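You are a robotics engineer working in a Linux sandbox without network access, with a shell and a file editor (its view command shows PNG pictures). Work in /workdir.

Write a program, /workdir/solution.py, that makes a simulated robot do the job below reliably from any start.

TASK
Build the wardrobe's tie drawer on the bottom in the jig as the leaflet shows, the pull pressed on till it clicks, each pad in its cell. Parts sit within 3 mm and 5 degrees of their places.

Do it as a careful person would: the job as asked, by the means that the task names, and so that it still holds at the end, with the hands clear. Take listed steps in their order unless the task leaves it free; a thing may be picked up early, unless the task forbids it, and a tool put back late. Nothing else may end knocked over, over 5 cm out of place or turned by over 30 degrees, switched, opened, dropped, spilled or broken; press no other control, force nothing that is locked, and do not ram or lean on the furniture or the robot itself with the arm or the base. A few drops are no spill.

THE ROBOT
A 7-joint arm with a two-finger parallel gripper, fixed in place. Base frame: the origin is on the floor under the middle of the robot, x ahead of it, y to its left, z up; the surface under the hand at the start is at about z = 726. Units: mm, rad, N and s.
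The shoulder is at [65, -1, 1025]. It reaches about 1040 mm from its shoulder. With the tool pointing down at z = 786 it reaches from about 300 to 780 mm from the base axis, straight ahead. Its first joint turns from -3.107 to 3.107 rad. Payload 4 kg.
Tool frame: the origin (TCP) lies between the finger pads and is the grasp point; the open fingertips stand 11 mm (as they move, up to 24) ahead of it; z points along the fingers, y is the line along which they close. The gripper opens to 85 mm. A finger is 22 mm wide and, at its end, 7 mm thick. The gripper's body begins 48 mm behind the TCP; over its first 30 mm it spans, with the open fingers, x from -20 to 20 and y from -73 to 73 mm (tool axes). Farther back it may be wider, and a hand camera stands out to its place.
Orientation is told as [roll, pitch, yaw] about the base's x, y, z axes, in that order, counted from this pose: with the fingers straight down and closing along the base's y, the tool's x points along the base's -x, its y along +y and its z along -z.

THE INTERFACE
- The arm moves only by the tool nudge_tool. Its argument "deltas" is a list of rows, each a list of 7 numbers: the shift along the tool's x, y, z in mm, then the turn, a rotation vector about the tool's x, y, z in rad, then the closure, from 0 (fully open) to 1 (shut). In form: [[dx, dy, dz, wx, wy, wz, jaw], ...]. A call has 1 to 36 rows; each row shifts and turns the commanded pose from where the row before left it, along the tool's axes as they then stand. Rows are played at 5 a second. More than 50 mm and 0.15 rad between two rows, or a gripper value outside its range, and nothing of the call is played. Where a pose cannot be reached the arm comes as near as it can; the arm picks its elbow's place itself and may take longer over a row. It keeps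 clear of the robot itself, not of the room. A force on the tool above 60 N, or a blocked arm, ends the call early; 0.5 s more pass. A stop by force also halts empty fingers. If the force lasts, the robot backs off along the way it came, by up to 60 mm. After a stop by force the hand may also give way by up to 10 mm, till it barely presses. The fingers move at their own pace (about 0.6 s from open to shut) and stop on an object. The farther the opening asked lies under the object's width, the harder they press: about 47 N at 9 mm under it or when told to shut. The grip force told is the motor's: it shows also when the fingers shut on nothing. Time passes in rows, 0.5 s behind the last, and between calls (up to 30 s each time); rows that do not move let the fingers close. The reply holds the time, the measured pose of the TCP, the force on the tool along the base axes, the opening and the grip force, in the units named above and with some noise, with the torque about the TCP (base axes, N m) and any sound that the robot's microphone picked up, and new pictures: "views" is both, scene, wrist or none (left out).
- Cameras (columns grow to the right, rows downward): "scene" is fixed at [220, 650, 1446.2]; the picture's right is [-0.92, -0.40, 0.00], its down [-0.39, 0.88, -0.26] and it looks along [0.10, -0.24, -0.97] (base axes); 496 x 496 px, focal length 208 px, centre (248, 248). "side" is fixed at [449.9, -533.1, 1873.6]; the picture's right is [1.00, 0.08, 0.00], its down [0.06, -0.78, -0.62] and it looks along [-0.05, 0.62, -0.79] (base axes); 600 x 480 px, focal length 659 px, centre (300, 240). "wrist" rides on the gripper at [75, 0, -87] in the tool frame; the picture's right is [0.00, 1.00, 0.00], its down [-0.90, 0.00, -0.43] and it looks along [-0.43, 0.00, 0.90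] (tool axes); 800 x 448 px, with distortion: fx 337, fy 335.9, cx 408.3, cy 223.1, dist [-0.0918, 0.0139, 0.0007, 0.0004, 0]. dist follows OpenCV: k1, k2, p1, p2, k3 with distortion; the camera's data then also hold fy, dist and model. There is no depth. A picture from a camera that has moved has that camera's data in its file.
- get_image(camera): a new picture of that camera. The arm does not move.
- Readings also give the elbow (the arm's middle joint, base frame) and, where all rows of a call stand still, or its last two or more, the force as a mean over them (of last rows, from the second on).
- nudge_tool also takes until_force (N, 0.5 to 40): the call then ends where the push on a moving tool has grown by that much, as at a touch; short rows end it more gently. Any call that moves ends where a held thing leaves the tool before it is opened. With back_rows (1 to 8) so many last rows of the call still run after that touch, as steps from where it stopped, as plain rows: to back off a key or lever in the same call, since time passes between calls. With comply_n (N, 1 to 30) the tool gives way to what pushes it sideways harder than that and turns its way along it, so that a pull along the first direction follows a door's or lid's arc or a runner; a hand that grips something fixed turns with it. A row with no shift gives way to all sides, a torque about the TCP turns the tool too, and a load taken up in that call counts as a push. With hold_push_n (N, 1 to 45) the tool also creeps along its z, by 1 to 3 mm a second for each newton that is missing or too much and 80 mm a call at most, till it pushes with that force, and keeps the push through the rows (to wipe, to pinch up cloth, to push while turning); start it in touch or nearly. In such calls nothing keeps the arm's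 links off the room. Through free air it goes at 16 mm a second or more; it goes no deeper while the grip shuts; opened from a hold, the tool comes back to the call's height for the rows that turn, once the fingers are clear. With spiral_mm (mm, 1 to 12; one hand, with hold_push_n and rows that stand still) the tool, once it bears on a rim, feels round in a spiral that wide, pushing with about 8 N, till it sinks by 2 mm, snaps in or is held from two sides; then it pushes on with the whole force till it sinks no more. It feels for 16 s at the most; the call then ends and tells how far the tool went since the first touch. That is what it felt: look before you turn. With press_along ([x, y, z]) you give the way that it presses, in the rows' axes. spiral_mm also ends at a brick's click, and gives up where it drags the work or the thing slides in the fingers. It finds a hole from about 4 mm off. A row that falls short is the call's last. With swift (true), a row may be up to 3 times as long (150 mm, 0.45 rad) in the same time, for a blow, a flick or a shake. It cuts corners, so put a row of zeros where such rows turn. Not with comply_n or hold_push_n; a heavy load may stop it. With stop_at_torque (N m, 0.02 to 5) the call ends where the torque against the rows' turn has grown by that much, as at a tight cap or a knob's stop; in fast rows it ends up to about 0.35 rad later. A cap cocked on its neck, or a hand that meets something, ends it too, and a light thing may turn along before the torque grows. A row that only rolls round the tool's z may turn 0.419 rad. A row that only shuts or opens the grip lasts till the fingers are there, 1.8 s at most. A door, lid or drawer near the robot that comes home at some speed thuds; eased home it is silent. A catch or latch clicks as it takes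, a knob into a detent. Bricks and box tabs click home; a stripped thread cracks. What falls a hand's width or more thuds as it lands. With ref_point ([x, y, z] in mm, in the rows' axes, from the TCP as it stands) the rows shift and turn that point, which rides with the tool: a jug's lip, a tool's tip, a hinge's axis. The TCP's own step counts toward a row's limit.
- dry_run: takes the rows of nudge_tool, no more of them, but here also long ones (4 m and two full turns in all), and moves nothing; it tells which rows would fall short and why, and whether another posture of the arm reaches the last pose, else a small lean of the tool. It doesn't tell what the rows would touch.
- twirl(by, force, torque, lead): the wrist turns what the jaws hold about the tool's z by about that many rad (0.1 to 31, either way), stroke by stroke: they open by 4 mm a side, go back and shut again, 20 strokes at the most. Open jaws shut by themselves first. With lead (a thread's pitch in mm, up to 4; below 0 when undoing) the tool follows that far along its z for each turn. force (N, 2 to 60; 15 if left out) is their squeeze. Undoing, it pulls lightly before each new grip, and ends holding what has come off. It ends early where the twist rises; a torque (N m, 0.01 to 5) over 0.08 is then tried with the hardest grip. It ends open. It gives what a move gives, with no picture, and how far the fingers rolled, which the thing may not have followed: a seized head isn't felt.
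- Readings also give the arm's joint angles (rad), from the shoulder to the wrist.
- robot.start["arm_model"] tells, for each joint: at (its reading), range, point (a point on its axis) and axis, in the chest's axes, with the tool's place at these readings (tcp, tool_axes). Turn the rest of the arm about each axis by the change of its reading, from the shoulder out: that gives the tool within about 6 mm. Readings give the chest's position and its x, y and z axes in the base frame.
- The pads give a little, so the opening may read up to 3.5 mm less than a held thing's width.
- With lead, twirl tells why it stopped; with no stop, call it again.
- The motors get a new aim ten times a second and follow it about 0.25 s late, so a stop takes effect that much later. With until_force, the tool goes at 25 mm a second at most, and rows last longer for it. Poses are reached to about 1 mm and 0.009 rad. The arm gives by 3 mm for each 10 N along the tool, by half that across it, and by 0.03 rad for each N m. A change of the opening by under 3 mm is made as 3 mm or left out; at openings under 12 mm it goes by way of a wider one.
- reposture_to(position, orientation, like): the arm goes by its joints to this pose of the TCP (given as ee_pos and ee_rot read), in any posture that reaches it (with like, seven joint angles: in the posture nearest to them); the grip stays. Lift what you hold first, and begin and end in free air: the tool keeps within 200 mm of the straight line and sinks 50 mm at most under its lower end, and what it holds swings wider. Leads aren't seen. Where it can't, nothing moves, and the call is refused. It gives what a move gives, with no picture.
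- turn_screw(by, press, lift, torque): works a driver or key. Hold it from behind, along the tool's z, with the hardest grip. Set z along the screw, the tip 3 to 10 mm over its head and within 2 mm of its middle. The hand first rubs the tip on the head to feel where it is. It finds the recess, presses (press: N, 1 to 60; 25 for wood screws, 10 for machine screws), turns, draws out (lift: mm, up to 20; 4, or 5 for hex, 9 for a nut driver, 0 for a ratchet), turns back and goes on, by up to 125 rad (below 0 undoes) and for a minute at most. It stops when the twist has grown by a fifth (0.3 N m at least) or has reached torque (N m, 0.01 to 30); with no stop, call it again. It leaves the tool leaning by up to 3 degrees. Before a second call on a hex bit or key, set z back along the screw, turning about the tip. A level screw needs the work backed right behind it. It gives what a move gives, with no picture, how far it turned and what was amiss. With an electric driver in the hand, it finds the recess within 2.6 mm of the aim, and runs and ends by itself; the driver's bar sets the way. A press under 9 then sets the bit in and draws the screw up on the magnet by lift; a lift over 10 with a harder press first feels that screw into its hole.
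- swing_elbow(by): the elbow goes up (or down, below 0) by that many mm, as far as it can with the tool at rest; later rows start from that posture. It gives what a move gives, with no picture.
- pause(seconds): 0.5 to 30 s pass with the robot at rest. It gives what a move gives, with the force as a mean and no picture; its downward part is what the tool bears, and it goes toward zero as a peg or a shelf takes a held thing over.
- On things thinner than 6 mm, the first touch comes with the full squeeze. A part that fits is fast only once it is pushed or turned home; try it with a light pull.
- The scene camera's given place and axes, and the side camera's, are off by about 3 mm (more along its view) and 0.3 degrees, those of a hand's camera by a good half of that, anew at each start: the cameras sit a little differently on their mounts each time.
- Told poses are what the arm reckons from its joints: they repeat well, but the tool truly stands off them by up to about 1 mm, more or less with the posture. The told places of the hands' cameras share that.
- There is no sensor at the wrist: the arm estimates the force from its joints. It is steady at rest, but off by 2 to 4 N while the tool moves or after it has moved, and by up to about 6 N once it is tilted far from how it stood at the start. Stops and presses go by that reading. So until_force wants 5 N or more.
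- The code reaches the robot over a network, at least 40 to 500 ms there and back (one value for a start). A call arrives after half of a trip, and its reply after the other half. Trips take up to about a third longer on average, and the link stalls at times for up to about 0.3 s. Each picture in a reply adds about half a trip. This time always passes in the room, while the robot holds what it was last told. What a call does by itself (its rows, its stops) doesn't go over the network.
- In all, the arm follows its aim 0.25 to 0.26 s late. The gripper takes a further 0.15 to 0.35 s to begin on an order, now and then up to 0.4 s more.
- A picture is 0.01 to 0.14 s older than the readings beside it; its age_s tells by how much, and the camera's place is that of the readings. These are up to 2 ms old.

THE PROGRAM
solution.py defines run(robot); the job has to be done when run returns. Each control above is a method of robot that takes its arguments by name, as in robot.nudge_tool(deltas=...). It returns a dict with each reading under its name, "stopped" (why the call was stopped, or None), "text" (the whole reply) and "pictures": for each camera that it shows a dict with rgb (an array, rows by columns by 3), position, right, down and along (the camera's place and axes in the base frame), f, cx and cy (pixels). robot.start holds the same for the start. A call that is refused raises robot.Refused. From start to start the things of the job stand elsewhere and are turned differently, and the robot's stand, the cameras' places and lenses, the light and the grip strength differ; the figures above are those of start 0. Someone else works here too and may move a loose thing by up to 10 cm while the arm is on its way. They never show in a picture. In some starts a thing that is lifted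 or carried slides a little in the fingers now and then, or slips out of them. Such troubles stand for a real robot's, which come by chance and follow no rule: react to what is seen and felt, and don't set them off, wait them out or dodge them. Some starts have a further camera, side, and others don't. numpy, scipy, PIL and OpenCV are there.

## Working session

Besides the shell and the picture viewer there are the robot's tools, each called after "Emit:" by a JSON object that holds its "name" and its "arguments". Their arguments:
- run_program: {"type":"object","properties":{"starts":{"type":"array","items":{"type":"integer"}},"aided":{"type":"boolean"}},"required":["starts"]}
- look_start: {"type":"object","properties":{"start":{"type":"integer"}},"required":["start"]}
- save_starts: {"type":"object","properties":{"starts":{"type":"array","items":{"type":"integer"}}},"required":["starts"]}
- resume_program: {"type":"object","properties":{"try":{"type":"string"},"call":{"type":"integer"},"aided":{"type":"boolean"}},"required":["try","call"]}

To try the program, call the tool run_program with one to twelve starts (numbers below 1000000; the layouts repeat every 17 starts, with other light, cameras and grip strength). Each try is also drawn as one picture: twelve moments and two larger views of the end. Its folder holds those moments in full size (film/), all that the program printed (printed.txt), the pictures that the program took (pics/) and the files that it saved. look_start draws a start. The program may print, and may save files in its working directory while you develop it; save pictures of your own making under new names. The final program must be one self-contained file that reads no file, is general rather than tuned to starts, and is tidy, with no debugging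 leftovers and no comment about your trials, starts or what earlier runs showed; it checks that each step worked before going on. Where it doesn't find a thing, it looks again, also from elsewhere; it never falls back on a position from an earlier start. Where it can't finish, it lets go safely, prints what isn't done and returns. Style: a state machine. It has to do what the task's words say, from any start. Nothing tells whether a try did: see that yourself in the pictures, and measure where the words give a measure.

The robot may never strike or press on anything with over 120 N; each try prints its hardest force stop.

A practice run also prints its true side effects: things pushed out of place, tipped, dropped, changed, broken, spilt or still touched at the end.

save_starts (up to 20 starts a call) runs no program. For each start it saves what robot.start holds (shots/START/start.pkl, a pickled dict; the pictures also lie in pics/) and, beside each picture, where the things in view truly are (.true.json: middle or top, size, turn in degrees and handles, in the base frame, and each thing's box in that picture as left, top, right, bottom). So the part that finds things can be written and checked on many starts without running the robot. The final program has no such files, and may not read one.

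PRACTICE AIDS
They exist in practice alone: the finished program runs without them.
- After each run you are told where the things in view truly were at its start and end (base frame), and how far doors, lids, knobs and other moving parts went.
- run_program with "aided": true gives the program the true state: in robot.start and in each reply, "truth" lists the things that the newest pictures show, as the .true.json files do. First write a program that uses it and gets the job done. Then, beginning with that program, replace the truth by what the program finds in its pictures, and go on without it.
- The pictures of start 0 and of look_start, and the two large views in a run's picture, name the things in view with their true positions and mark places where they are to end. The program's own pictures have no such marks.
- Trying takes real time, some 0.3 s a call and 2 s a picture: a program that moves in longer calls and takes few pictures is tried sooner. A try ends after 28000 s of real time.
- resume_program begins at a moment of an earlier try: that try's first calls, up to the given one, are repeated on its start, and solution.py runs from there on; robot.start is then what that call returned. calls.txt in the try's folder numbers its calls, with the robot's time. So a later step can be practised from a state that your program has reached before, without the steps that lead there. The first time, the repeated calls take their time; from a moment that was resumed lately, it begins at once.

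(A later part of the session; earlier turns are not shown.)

Emit:
{"name": "run_program", "arguments": {"starts": [172,174,175,176,177,178,180,184], "aided": true}}

```text
start 172: the program ran to its end; ended at 264 s after 151 calls; force stops 0; side effects: none; picture: runs/032_start172/film.png
truly, at the start (base frame, mm): drawer side middle [251.0, 548.0, 755.0], turned -45.0 degrees; drawer side middle [216.0, 583.0, 755.0], turned 135.0 degrees; beech drawer back middle [180.0, 619.0, 759.0], turned -135.0 degrees; walnut drawer front middle [145.0, 654.0, 765.0], turned -135.0 degrees; long divider middle [534.0, 265.0, 753.0], turned 45.0 degrees; long divider middle [555.0, 244.0, 753.0], turned 45.0 degrees; short divider middle [576.0, 223.0, 753.0], turned 45.0 degrees; short divider middle [598.0, 202.0, 753.0], turned 45.0 degrees; short divider middle [619.0, 180.0, 753.0], turned 45.0 degrees; watch cushion middle [645.0, -21.0, 737.0], turned 92.0 degrees; watch cushion middle [764.0, 279.0, 737.0], turned 61.0 degrees; watch cushion middle [633.0, 87.0, 737.0], turned -53.0 degrees; ring pad middle [756.0, 160.0, 735.0], turned 81.0 degrees; ring pad middle [676.0, 358.0, 735.0], turned 50.0 degrees; edge pull middle [307.0, 697.0, 725.0], turned -63.0 degrees; drawer bottom middle [396.0, 403.0, 736.0], turned -45.0 degrees
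truly, at the end (base frame, mm): drawer side middle [311.0, 488.0, 761.0], turned -45.0 degrees; drawer side middle [481.0, 318.0, 761.0], turned 135.0 degrees; beech drawer back middle [464.0, 472.0, 765.0], turned 135.0 degrees; walnut drawer front middle [328.0, 335.0, 771.0], turned -45.0 degrees; long divider middle [534.0, 265.0, 753.0], turned 45.0 degrees; long divider middle [555.0, 244.0, 753.0], turned 45.0 degrees; short divider middle [576.0, 223.0, 753.0], turned 45.0 degrees; short divider middle [598.0, 202.0, 753.0], turned 45.0 degrees; short divider middle [619.0, 180.0, 753.0], turned 45.0 degrees; watch cushion middle [645.0, -21.0, 737.0], turned 92.0 degrees; watch cushion middle [764.0, 279.0, 737.0], turned 61.0 degrees; watch cushion middle [633.0, 87.0, 737.0], turned -53.0 degrees; ring pad middle [756.0, 160.0, 735.0], turned 81.0 degrees; ring pad middle [676.0, 358.0, 735.0], turned 50.0 degrees; edge pull middle [307.0, 697.0, 725.0], turned -63.0 degrees; drawer bottom middle [396.0, 403.0, 736.0], turned -45.0 degrees
front: the hand was stopped on its way (forced: the held thing left the tool)
stop until

start 174: the program ran to its end; ended at 324 s after 168 calls; force stops 0; side effects: none; picture: runs/032_start174/film.png
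truly, at the start (base frame, mm): drawer side middle [216.0, 513.0, 755.0], turned -45.0 degrees; drawer side middle [180.0, 548.0, 755.0], turned 135.0 degrees; beech drawer back middle [145.0, 583.0, 759.0], turned -135.0 degrees; walnut drawer front middle [110.0, 619.0, 765.0], turned -135.0 degrees; long divider middle [499.0, 230.0, 753.0], turned 45.0 degrees; long divider middle [520.0, 209.0, 753.0], turned 45.0 degrees; short divider middle [541.0, 187.0, 753.0], turned 45.0 degrees; short divider middle [562.0, 166.0, 753.0], turned 45.0 degrees; short divider middle [583.0, 145.0, 753.0], turned 45.0 degrees; watch cushion middle [617.0, -55.0, 737.0], turned 106.0 degrees; watch cushion middle [458.0, 66.0, 737.0], turned 115.0 degrees; watch cushion middle [539.0, -6.0, 737.0], turned 165.0 degrees; ring pad middle [707.0, 121.0, 735.0], turned -145.0 degrees; ring pad middle [717.0, 303.0, 735.0], turned -130.0 degrees; edge pull middle [464.0, 507.0, 725.0], turned 81.0 degrees; drawer bottom middle [361.0, 368.0, 736.0], turned -45.0 degrees
truly, at the end (base frame, mm): drawer side middle [276.0, 453.0, 761.0], turned -45.0 degrees; drawer side middle [446.0, 284.0, 761.0], turned 135.0 degrees; beech drawer back middle [429.0, 437.0, 765.0], turned 135.0 degrees; walnut drawer front middle [292.0, 300.0, 771.0], turned -45.0 degrees; long divider middle [499.0, 230.0, 753.0], turned 45.0 degrees; long divider middle [520.0, 209.0, 753.0], turned 45.0 degrees; short divider middle [541.0, 187.0, 753.0], turned 45.0 degrees; short divider middle [562.0, 166.0, 753.0], turned 45.0 degrees; short divider middle [583.0, 145.0, 753.0], turned 45.0 degrees; watch cushion middle [617.0, -55.0, 737.0], turned 106.0 degrees; watch cushion middle [458.0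, 66.0, 737.0], turned 115.0 degrees; watch cushion middle [539.0, -6.0, 737.0], turned 165.0 degrees; ring pad middle [707.0, 121.0, 735.0], turned -145.0 degrees; ring pad middle [717.0, 303.0, 735.0], turned -130.0 degrees; edge pull middle [464.0, 507.0, 725.0], turned 81.0 degrees; drawer bottom middle [361.0, 368.0, 736.0], turned -45.0 degrees
front: the hand was stopped on its way (forced: the held thing left the tool)
stop until

start 175: the program ran to its end; ended at 442 s after 188 calls; force stops 0; side effects: none; picture: runs/032_start175/film.png
truly, at the start (base frame, mm): drawer side middle [465.0, 260.0, 755.0], turned -90.0 degrees; drawer side middle [465.0, 310.0, 755.0], turned 90.0 degrees; beech drawer back middle [463.0, 360.0, 759.0], turned -180.0 degrees; walnut drawer front middle [465.0, 410.0, 765.0], turned -180.0 degrees; long divider middle [465.0, -140.0, 753.0], turned 0.0 degrees; long divider middle [465.0, -170.0, 753.0], turned 0.0 degrees; short divider middle [465.0, -200.0, 753.0], turned 0.0 degrees; short divider middle [465.0, -230.0, 753.0], turned 0.0 degrees; short divider middle [465.0, -260.0, 753.0], turned 0.0 degrees; watch cushion middle [521.0, -380.0, 737.0], turned 104.0 degrees; watch cushion middle [659.0, -288.0, 737.0], turned 111.0 degrees; watch cushion middle [298.0, -141.0, 737.0], turned 160.0 degrees; ring pad middle [388.0, -349.0, 735.0], turned 5.0 degrees; ring pad middle [656.0, -31.0, 735.0], turned 71.0 degrees; edge pull middle [639.0, 127.0, 725.0], turned -160.0 degrees; shelf pin pack middle [365.0, -515.0, 733.0], turned -4.0 degrees
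truly, at the end (base frame, mm): drawer side middle [465.0, 175.0, 761.0], turned -90.0 degrees; drawer side middle [465.0, -65.0, 761.0], turned 90.0 degrees; beech drawer back middle [562.0, 55.0, 765.0], turned 90.0 degrees; walnut drawer front middle [369.0, 55.0, 771.0], turned -90.0 degrees; long divider middle [465.0, -140.0, 753.0], turned 0.0 degrees; long divider middle [465.0, -170.0, 753.0], turned 0.0 degrees; short divider middle [465.0, -200.0, 753.0], turned 0.0 degrees; short divider middle [465.0, -230.0, 753.0], turned 0.0 degrees; short divider middle [465.0, -260.0, 753.0], turned 0.0 degrees; watch cushion middle [521.0, -380.0, 737.0], turned 104.0 degrees; watch cushion middle [659.0, -288.0, 737.0], turned 111.0 degrees; watch cushion middle [298.0, -141.0, 737.0], turned 160.0 degrees; ring pad middle [388.0, -349.0, 735.0], turned 5.0 degrees; ring pad middle [656.0, -31.0, 735.0], turned 71.0 degrees; edge pull middle [639.0, 127.0, 725.0], turned -160.0 degrees; drawer bottom middle [465.0, 55.0, 736.0], turned -90.0 degrees
front: the hand was stopped on its way (forced: the held thing left the tool)
stop until

start 176: the program ran to its end; ended at 396 s after 180 calls; force stops 0; side effects: none; picture: runs/032_start176/film.png
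truly, at the start (base frame, mm): drawer side middle [251.0, 477.0, 755.0], turned -45.0 degrees; drawer side middle [216.0, 513.0, 755.0], turned 135.0 degrees; beech drawer back middle [180.0, 548.0, 759.0], turned -135.0 degrees; walnut drawer front middle [145.0, 583.0, 765.0], turned -135.0 degrees; long divider middle [534.0, 194.0, 753.0], turned 45.0 degrees; long divider middle [555.0, 173.0, 753.0], turned 45.0 degrees; short divider middle [576.0, 152.0, 753.0], turned 45.0 degrees; short divider middle [598.0, 131.0, 753.0], turned 45.0 degrees; short divider middle [619.0, 110.0, 753.0], turned 45.0 degrees; watch cushion middle [630.0, -3.0, 737.0], turned 13.0 degrees; watch cushion middle [691.0, -73.0, 737.0], turned -144.0 degrees; watch cushion middle [505.0, 8.0, 737.0], turned 114.0 degrees; ring pad middle [738.0, 11.0, 735.0], turned -175.0 degrees; ring pad middle [790.0, 94.0, 735.0], turned -124.0 degrees; edge pull middle [686.0, 311.0, 725.0], turned -75.0 degrees; shelf pin pack middle [728.0, -141.0, 733.0], turned 41.0 degrees
truly, at the end (base frame, mm): drawer side middle [311.0, 417.0, 761.0], turned -45.0 degrees; drawer side middle [480.0, 247.0, 761.0], turned 135.0 degrees; beech drawer back middle [464.0, 400.0, 765.0], turned 135.0 degrees; walnut drawer front middle [327.0, 264.0, 771.0], turned -45.0 degrees; long divider middle [534.0, 194.0, 753.0], turned 45.0 degrees; long divider middle [555.0, 173.0, 753.0], turned 45.0 degrees; short divider middle [576.0, 152.0, 753.0], turned 45.0 degrees; short divider middle [598.0, 131.0, 753.0], turned 45.0 degrees; short divider middle [619.0, 110.0, 753.0], turned 45.0 degrees; watch cushion middle [630.0, -3.0, 737.0], turned 13.0 degrees; watch cushion middle [691.0, -73.0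, 737.0], turned -144.0 degrees; watch cushion middle [505.0, 8.0, 737.0], turned 114.0 degrees; ring pad middle [738.0, 11.0, 735.0], turned -175.0 degrees; ring pad middle [790.0, 94.0, 735.0], turned -124.0 degrees; edge pull middle [686.0, 311.0, 725.0], turned -75.0 degrees; drawer bottom middle [396.0, 332.0, 736.0], turned -45.0 degrees
front: the hand was stopped on its way (forced: the held thing left the tool)
front: it does not stand anywhere
stop until

start 177: the program ran to its end; ended at 1004 s after 308 calls; force stops 0; side effects: none; picture: runs/032_start177/film.png
truly, at the start (base frame, mm): drawer side middle [251.0, 548.0, 755.0], turned -45.0 degrees; drawer side middle [216.0, 583.0, 755.0], turned 135.0 degrees; beech drawer back middle [180.0, 619.0, 759.0], turned -135.0 degrees; walnut drawer front middle [145.0, 654.0, 765.0], turned -135.0 degrees; long divider middle [534.0, 265.0, 753.0], turned 45.0 degrees; long divider middle [555.0, 244.0, 753.0], turned 45.0 degrees; short divider middle [576.0, 223.0, 753.0], turned 45.0 degrees; short divider middle [598.0, 202.0, 753.0], turned 45.0 degrees; short divider middle [619.0, 180.0, 753.0], turned 45.0 degrees; watch cushion middle [659.0, 115.0, 737.0], turned 135.0 degrees; watch cushion middle [569.0, 43.0, 737.0], turned 174.0 degrees; watch cushion middle [673.0, 377.0, 737.0], turned -24.0 degrees; ring pad middle [773.0, 193.0, 735.0], turned 44.0 degrees; ring pad middle [796.0, 388.0, 735.0], turned 13.0 degrees; edge pull middle [446.0, 594.0, 725.0], turned 7.0 degrees
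truly, at the end (base frame, mm): drawer side middle [310.0, 488.0, 761.0], turned -45.0 degrees; drawer side middle [480.0, 318.0, 761.0], turned 135.0 degrees; beech drawer back middle [180.0, 619.0, 759.0], turned -135.0 degrees; walnut drawer front middle [327.0, 399.0, 802.0], turned -65.0 degrees; long divider middle [534.0, 265.0, 753.0], turned 45.0 degrees; long divider middle [558.0, 238.0, 757.0], turned 49.0 degrees; short divider middle [576.0, 223.0, 753.0], turned 45.0 degrees; short divider middle [598.0, 202.0, 753.0], turned 45.0 degrees; short divider middle [619.0, 180.0, 753.0], turned 45.0 degrees; watch cushion middle [659.0, 115.0, 737.0], turned 135.0 degrees; watch cushion middle [569.0, 43.0, 737.0], turned 174.0 degrees; watch cushion middle [673.0, 377.0, 737.0], turned -24.0 degrees; ring pad middle [773.0, 193.0, 735.0], turned 44.0 degrees; ring pad middle [796.0, 388.0, 735.0], turned 13.0 degrees; edge pull middle [446.0, 594.0, 725.0], turned 7.0 degrees; drawer bottom middle [396.0, 403.0, 736.0], turned -45.0 degrees
front: the hand was stopped on its way (forced: the held thing left the tool)
front: it does not stand anywhere
front: the fingers did not get it
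front: it does not stand anywhere
front: it does not stand anywhere
front: the fingers did not get it
front: it does not stand anywhere
front: it does not stand anywhere
Not done: front, back, near long divider, far long divider, left short divider, middle short divider, right short divider, pull, left watch cushion, middle watch cushion, right watch cushion, near ring pad, far ring pad

start 178: the program ran to its end; ended at 327 s after 162 calls; force stops 0; side effects: none; picture: runs/032_start178/film.png
truly, at the start (base frame, mm): drawer side middle [415.0, 210.0, 755.0], turned -90.0 degrees; drawer side middle [415.0, 260.0, 755.0], turned 90.0 degrees; beech drawer back middle [415.0, 310.0, 759.0], turned -180.0 degrees; walnut drawer front middle [415.0, 360.0, 765.0], turned -180.0 degrees; long divider middle [415.0, -190.0, 753.0], turned 0.0 degrees; long divider middle [415.0, -220.0, 753.0], turned 0.0 degrees; short divider middle [415.0, -250.0, 753.0], turned 0.0 degrees; short divider middle [415.0, -280.0, 753.0], turned 0.0 degrees; short divider middle [415.0, -310.0, 753.0], turned 0.0 degrees; watch cushion middle [300.0, -417.0, 737.0], turned 37.0 degrees; watch cushion middle [253.0, -122.0, 737.0], turned -40.0 degrees; watch cushion middle [408.0, -428.0, 737.0], turned 81.0 degrees; ring pad middle [579.0, -431.0, 735.0], turned 154.0 degrees; ring pad middle [593.0, 72.0, 735.0], turned 74.0 degrees; edge pull middle [572.0, -294.0, 725.0], turned 46.0 degrees; shelf pin pack middle [315.0, -565.0, 733.0], turned -4.0 degrees
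truly, at the end (base frame, mm): drawer side middle [415.0, 125.0, 761.0], turned -90.0 degrees; drawer side middle [415.0, -115.0, 761.0], turned 90.0 degrees; beech drawer back middle [511.0, 5.0, 765.0], turned 90.0 degrees; walnut drawer front middle [319.0, 6.0, 771.0], turned -90.0 degrees; long divider middle [415.0, -190.0, 753.0], turned 0.0 degrees; long divider middle [415.0, -220.0, 753.0], turned 0.0 degrees; short divider middle [415.0, -250.0, 753.0], turned 0.0 degrees; short divider middle [415.0, -280.0, 753.0], turned 0.0 degrees; short divider middle [415.0, -310.0, 753.0], turned 0.0 degrees; watch cushion middle [300.0, -417.0, 737.0], turned 37.0 degrees; watch cushion middle [253.0, -122.0, 737.0], turned -40.0 degrees; watch cushion middle [408.0, -428.0, 737.0], turned 81.0 degrees; ring pad middle [579.0, -431.0, 735.0], turned 154.0 degrees; ring pad middle [593.0, 72.0, 735.0], turned 74.0 degrees; edge pull middle [572.0, -294.0, 725.0], turned 46.0 degrees; drawer bottom middle [415.0, 5.0, 736.0], turned -90.0 degrees
front: the hand was stopped on its way (forced: the held thing left the tool)
stop until

start 180: the program ran to its end; ended at 659 s after 229 calls; force stops 0; side effects: none; picture: runs/032_start180/film.png
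truly, at the start (base frame, mm): drawer side middle [415.0, 260.0, 755.0], turned -90.0 degrees; drawer side middle [415.0, 310.0, 755.0], turned 90.0 degrees; beech drawer back middle [415.0, 360.0, 759.0], turned -180.0 degrees; walnut drawer front middle [415.0, 410.0, 765.0], turned -180.0 degrees; long divider middle [415.0, -140.0, 753.0], turned 0.0 degrees; long divider middle [415.0, -170.0, 753.0], turned 0.0 degrees; short divider middle [415.0, -200.0, 753.0], turned 0.0 degrees; short divider middle [415.0, -230.0, 753.0], turned 0.0 degrees; short divider middle [415.0, -260.0, 753.0], turned 0.0 degrees; watch cushion middle [392.0, -405.0, 737.0], turned -85.0 degrees; watch cushion middle [291.0, -326.0, 737.0], turned -122.0 degrees; watch cushion middle [693.0, -178.0, 737.0], turned -15.0 degrees; ring pad middle [507.0, -340.0, 735.0], turned -138.0 degrees; ring pad middle [590.0, -147.0, 735.0], turned -51.0 degrees; edge pull middle [583.0, 278.0, 725.0], turned -140.0 degrees; drawer bottom middle [415.0, 55.0, 736.0], turned -90.0 degrees
truly, at the end (base frame, mm): drawer side middle [415.0, 176.0, 761.0], turned -90.0 degrees; drawer side middle [414.0, -64.0, 761.0], turned 90.0 degrees; beech drawer back middle [415.0, 360.0, 759.0], turned -180.0 degrees; walnut drawer front middle [415.0, 320.0, 749.0], turned 180.0 degrees; long divider middle [415.0, -140.0, 753.0], turned 0.0 degrees; long divider middle [415.0, -170.0, 753.0], turned 0.0 degrees; short divider middle [415.0, -200.0, 753.0], turned 0.0 degrees; short divider middle [415.0, -230.0, 753.0], turned 0.0 degrees; short divider middle [415.0, -260.0, 753.0], turned 0.0 degrees; watch cushion middle [392.0, -405.0, 737.0], turned -85.0 degrees; watch cushion middle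 [291.0, -326.0, 737.0], turned -122.0 degrees; watch cushion middle [693.0, -178.0, 737.0], turned -15.0 degrees; ring pad middle [507.0, -340.0, 735.0], turned -138.0 degrees; ring pad middle [590.0, -147.0, 735.0], turned -51.0 degrees; edge pull middle [583.0, 278.0, 725.0], turned -140.0 degrees; drawer bottom middle [414.0, 56.0, 736.0], turned -90.0 degrees
front: the hand was stopped on its way (forced: the held thing left the tool)
front: the fingers did not get it
front: the fingers did not get it
front: the fingers did not get it
front: the fingers did not get it
front: the fingers did not get it
front: the fingers did not get it
front: the fingers did not get it
front: the fingers did not get it
front: the fingers did not get it
front: the fingers did not get it
Not done: front, back, near long divider, far long divider, left short divider, middle short divider, right short divider, pull, left watch cushion, middle watch cushion, right watch cushion, near ring pad, far ring pad

start 184: the program ran to its end; ended at 292 s after 159 calls; force stops 0; side effects: none; picture: runs/032_start184/film.png
truly, at the start (base frame, mm): drawer side middle [286.0, 513.0, 755.0], turned -45.0 degrees; drawer side middle [251.0, 548.0, 755.0], turned 135.0 degrees; beech drawer back middle [216.0, 583.0, 759.0], turned -135.0 degrees; walnut drawer front middle [180.0, 619.0, 765.0], turned -135.0 degrees; long divider middle [569.0, 230.0, 753.0], turned 45.0 degrees; long divider middle [590.0, 209.0, 753.0], turned 45.0 degrees; short divider middle [612.0, 187.0, 753.0], turned 45.0 degrees; short divider middle [633.0, 166.0, 753.0], turned 45.0 degrees; short divider middle [654.0, 145.0, 753.0], turned 45.0 degrees; watch cushion middle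 [761.0, 144.0, 737.0], turned 1.0 degrees; watch cushion middle [610.0, -5.0, 737.0], turned 84.0 degrees; watch cushion middle [821.0, 370.0, 737.0], turned 173.0 degrees; ring pad middle [779.0, 22.0, 735.0], turned -75.0 degrees; ring pad middle [596.0, 443.0, 735.0], turned 90.0 degrees; edge pull middle [372.0, 643.0, 725.0], turned -13.0 degrees; drawer bottom middle [431.0, 368.0, 736.0], turned -45.0 degrees
truly, at the end (base frame, mm): drawer side middle [347.0, 453.0, 761.0], turned -45.0 degrees; drawer side middle [516.0, 283.0, 761.0], turned 135.0 degrees; beech drawer back middle [500.0, 435.0, 765.0], turned 135.0 degrees; walnut drawer front middle [363.0, 299.0, 771.0], turned -45.0 degrees; long divider middle [569.0, 230.0, 753.0], turned 45.0 degrees; long divider middle [590.0, 209.0, 753.0], turned 45.0 degrees; short divider middle [612.0, 187.0, 753.0], turned 45.0 degrees; short divider middle [633.0, 166.0, 753.0], turned 45.0 degrees; short divider middle [654.0, 145.0, 753.0], turned 45.0 degrees; watch cushion middle [761.0, 144.0, 737.0], turned 1.0 degrees; watch cushion middle [610.0, -5.0, 737.0], turned 84.0 degrees; watch cushion middle [821.0, 370.0, 737.0], turned 173.0 degrees; ring pad middle [779.0, 22.0, 735.0], turned -75.0 degrees; ring pad middle [596.0, 443.0, 735.0], turned 90.0 degrees; edge pull middle [372.0, 643.0, 725.0], turned -13.0 degrees; drawer bottom middle [432.0, 368.0, 736.0], turned -45.0 degrees
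front: the hand was stopped on its way (forced: the held thing left the tool)
stop until
```

```bash
cd /workdir; for s in 180 177; do echo "== $s"; awk '/FORCED/{f=1} f' runs/032_start$s/notes.txt | grep "TROUBLE\|SALVAGE\|CLEAR\|PUT\|^candidate [23]\|FALLEN\|## set_down\|## search\|DROP" | cut -c1-150 | head -42; done
```

```text
== 180
TROUBLE the hand was stopped on its way (forced: the held thing left the tool)
DROP (-323.95 -5.79 144.72 | -0.04 -0.05 -82.53)
FALLEN [-324.   -6.    0.]
candidate 2.94 (-310.42 5.76 32.38 | -45.07 44.90 -81.60)
CLEAR [79, 58, 138, 57, 66, 17, 17, 17, 68, 68] [-22.  -0.   0.]
FALLEN [-310.    6.    0.]
candidate 3.06 (-310.46 5.90 32.55 | -45.21 45.13 -81.49)
SALVAGE 27.8 60 76 (-310.46 5.90 32.55 | -45.21 45.13 -81.49) (-346.50 5.85 33.60 | 109.08 109.23 31.35) [ 0. 30. 20.]
TROUBLE the fingers did not get it
FALLEN [-310.    6.    0.]
candidate 2.91 (-310.40 7.25 33.02 | -45.24 44.89 -81.58)
SALVAGE 27.6 60 76 (-310.40 7.25 33.02 | -45.24 44.89 -81.58) (-346.47 22.11 33.93 | 108.87 109.30 31.51) [-15.  30.  20.]
TROUBLE the fingers did not get it
FALLEN [-310.    7.    0.]
candidate 3.0 (-310.39 9.32 32.76 | -45.03 45.22 -81.52)
SALVAGE 29.0 60 76 (-310.39 9.32 32.76 | -45.03 45.22 -81.52) (-346.42 39.38 33.83 | 109.20 109.01 31.34) [-30.  30.  20.]
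TROUBLE the fingers did not get it
FALLEN [-310.    9.    0.]
candidate 2.98 (-310.38 11.00 32.62 | -45.01 44.83 -81.63)
SALVAGE 29.4 60 76 (-310.38 11.00 32.62 | -45.01 44.83 -81.63) (-346.40 -19.07 33.51 | 108.84 109.06 31.64) [30. 30. 20.]
TROUBLE the fingers did not get it
FALLEN [-310.   11.    0.]
candidate 3.0 (-310.39 12.70 32.22 | -45.00 44.91 -81.62)
CLEAR [93, 58, 138, 58, 66, 218, 218, 218, 68, 69] [16. 16.  0.]
FALLEN [-310.   13.    0.]
candidate 3.03 (-310.47 13.42 32.74 | -45.15 44.71 -81.65)
SALVAGE 30.9 60 76 (-310.47 13.42 32.74 | -45.15 44.71 -81.65) (-346.38 -56.75 33.89 | 108.72 109.23 31.68) [70. 30. 20.]
TROUBLE the fingers did not get it
FALLEN [-310.   13.    0.]
candidate 3.06 (-310.43 14.32 32.83 | -44.85 45.12 -81.56)
SALVAGE 36.1 60 76 (-310.43 14.32 32.83 | -44.85 45.12 -81.56) (-346.49 -0.59 33.69 | 109.13 108.85 31.48) [15. 30. 20.]
TROUBLE the fingers did not get it
FALLEN [-310.   14.    0.]
candidate 3.06 (-310.49 15.95 32.81 | -45.24 45.21 -81.53)
SALVAGE 35.2 60 76 (-310.49 15.95 32.81 | -45.24 45.21 -81.53) (-346.54 -112.05 33.94 | 109.18 109.20 31.27) [128.  30.  20.]
TROUBLE the fingers did not get it
FALLEN [-310.   16.    0.]
candidate 2.97 (-310.37 16.37 32.84 | -45.11 45.07 -81.56)
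SALVAGE 37.0 60 76 (-310.37 16.37 32.84 | -45.11 45.07 -81.56) (-346.43 46.35 33.81 | 109.05 109.12 31.43) [-30.  30.  20.]
TROUBLE the fingers did not get it
FALLEN [-310.   16.    0.]
candidate 2.99 (-310.43 17.44 32.77 | -44.89 44.94 -81.55)
== 177
TROUBLE the hand was stopped on its way (forced: the held thing left the tool)
DROP (25.24 -71.38 144.10 | 0.11 0.06 0.08)
FALLEN [ 25. -71.   0.]
## search front
TROUBLE it does not stand anywhere
FALLEN [0. 0. 0.]
FALLEN [-355.    2.    0.]
FALLEN [ -6. 125.   0.]
FALLEN [-65. 312.   0.]
candidate 2.81 (27.74 155.32 54.18 | -29.93 2.32 -0.21)
SALVAGE -24.5 12 33 (27.74 155.32 54.18 | -29.93 2.32 -0.21) (27.77 148.39 57.67 | -1.24 -177.84 -0.11) [0. 0. 6.]
TROUBLE the fingers did not get it
FALLEN [ 28. 155.   0.]
## search front
TROUBLE it does not stand anywhere
FALLEN [0. 0. 0.]
FALLEN [ 28. 155.   0.]
FALLEN [-160.   79.    0.]
FALLEN [160. -60.   0.]
FALLEN [-161.  -65.    0.]
## search front
TROUBLE it does not stand anywhere
FALLEN [0. 0. 0.]
FALLEN [ 28. 155.   0.]
FALLEN [-346.   64.    0.]
FALLEN [-69. 312.   0.]
FALLEN [ 56. 306.   0.]
FALLEN [184. -79.   0.]
candidate 2.67 (321.54 43.92 22.31 | -53.05 53.41 -77.96)
SALVAGE -0.8 60 76 (321.54 43.92 22.31 | -53.05 53.41 -77.96) (288.51 113.98 24.70 | 115.67 115.44 21.85) [-70.  30.  14.]
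TROUBLE the fingers did not get it
FALLEN [322.  44.   0.]
## search front
TROUBLE it does not stand anywhere
FALLEN [0. 0. 0.]
FALLEN [322.  44.   0.]
FALLEN [207.  81.   0.]
FALLEN [209. -51.   0.]
FALLEN [-160.   15.    0.]
## search front
TROUBLE it does not stand anywhere
```

```bash
cd /workdir && ls && wc -l src/* && cat mk.sh final.py
```

```text
an.py
an4.py
an5.py
an6.py
dv.py
ex1.py
ex2.py
ex3.py
ex4.py
ex5.py
ex6.py
ex7.py
final.py
final_025.py
final_031.py
geo1.py
geo2.py
lib0.py
m2.py
mk.sh
mkfall.py
mkres.py
mock.py
mont.py
pics
runs
sc.py
shots
show.py
solution.py
src
src_012
src_013b
src_017
src_020
src_022
src_023
src_024
src_025
src_029pre
src_031
src_old
start0
t1.py
t2.py
t3.py
t4.py
t5.py
t6.py
t7.py
t8.py
tmp
vis0.py
    95 src/a_base.py
   186 src/b_vision.py
   237 src/c_jig.py
   462 src/c_parts.py
   219 src/d_arm.py
   650 src/e_job.py
    74 src/e_test.py
    93 src/z_dev.py
  2016 total
#!/bin/bash
cd /workdir; (cat src/{a_base,b_vision,c_jig,c_parts,d_arm,e_job}.py; echo; echo "DEV = dict($1)"; cat src/z_dev.py) > solution.py; python -c "import ast;ast.parse(open('solution.py').read())"
import re,ast,sys
s=''.join(open(f'src/{f}.py').read() for f in 'a_base b_vision c_jig c_parts d_arm e_job'.split())
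s=re.sub(r'(?m)^ *(NOTE|LOG)\(.*\n','',s).replace('PECK(self)','PECKS[self.pecks % len(PECKS)]').rstrip()+'\n'
assert 'NOTE' not in s and 'LOG(' not in s and 'fmt(' not in s
ast.parse(s); open(sys.argv[1],'w').write(s); print(len(s.split('\n')),'lines; longest',max(map(len,s.split('\n'))))
```

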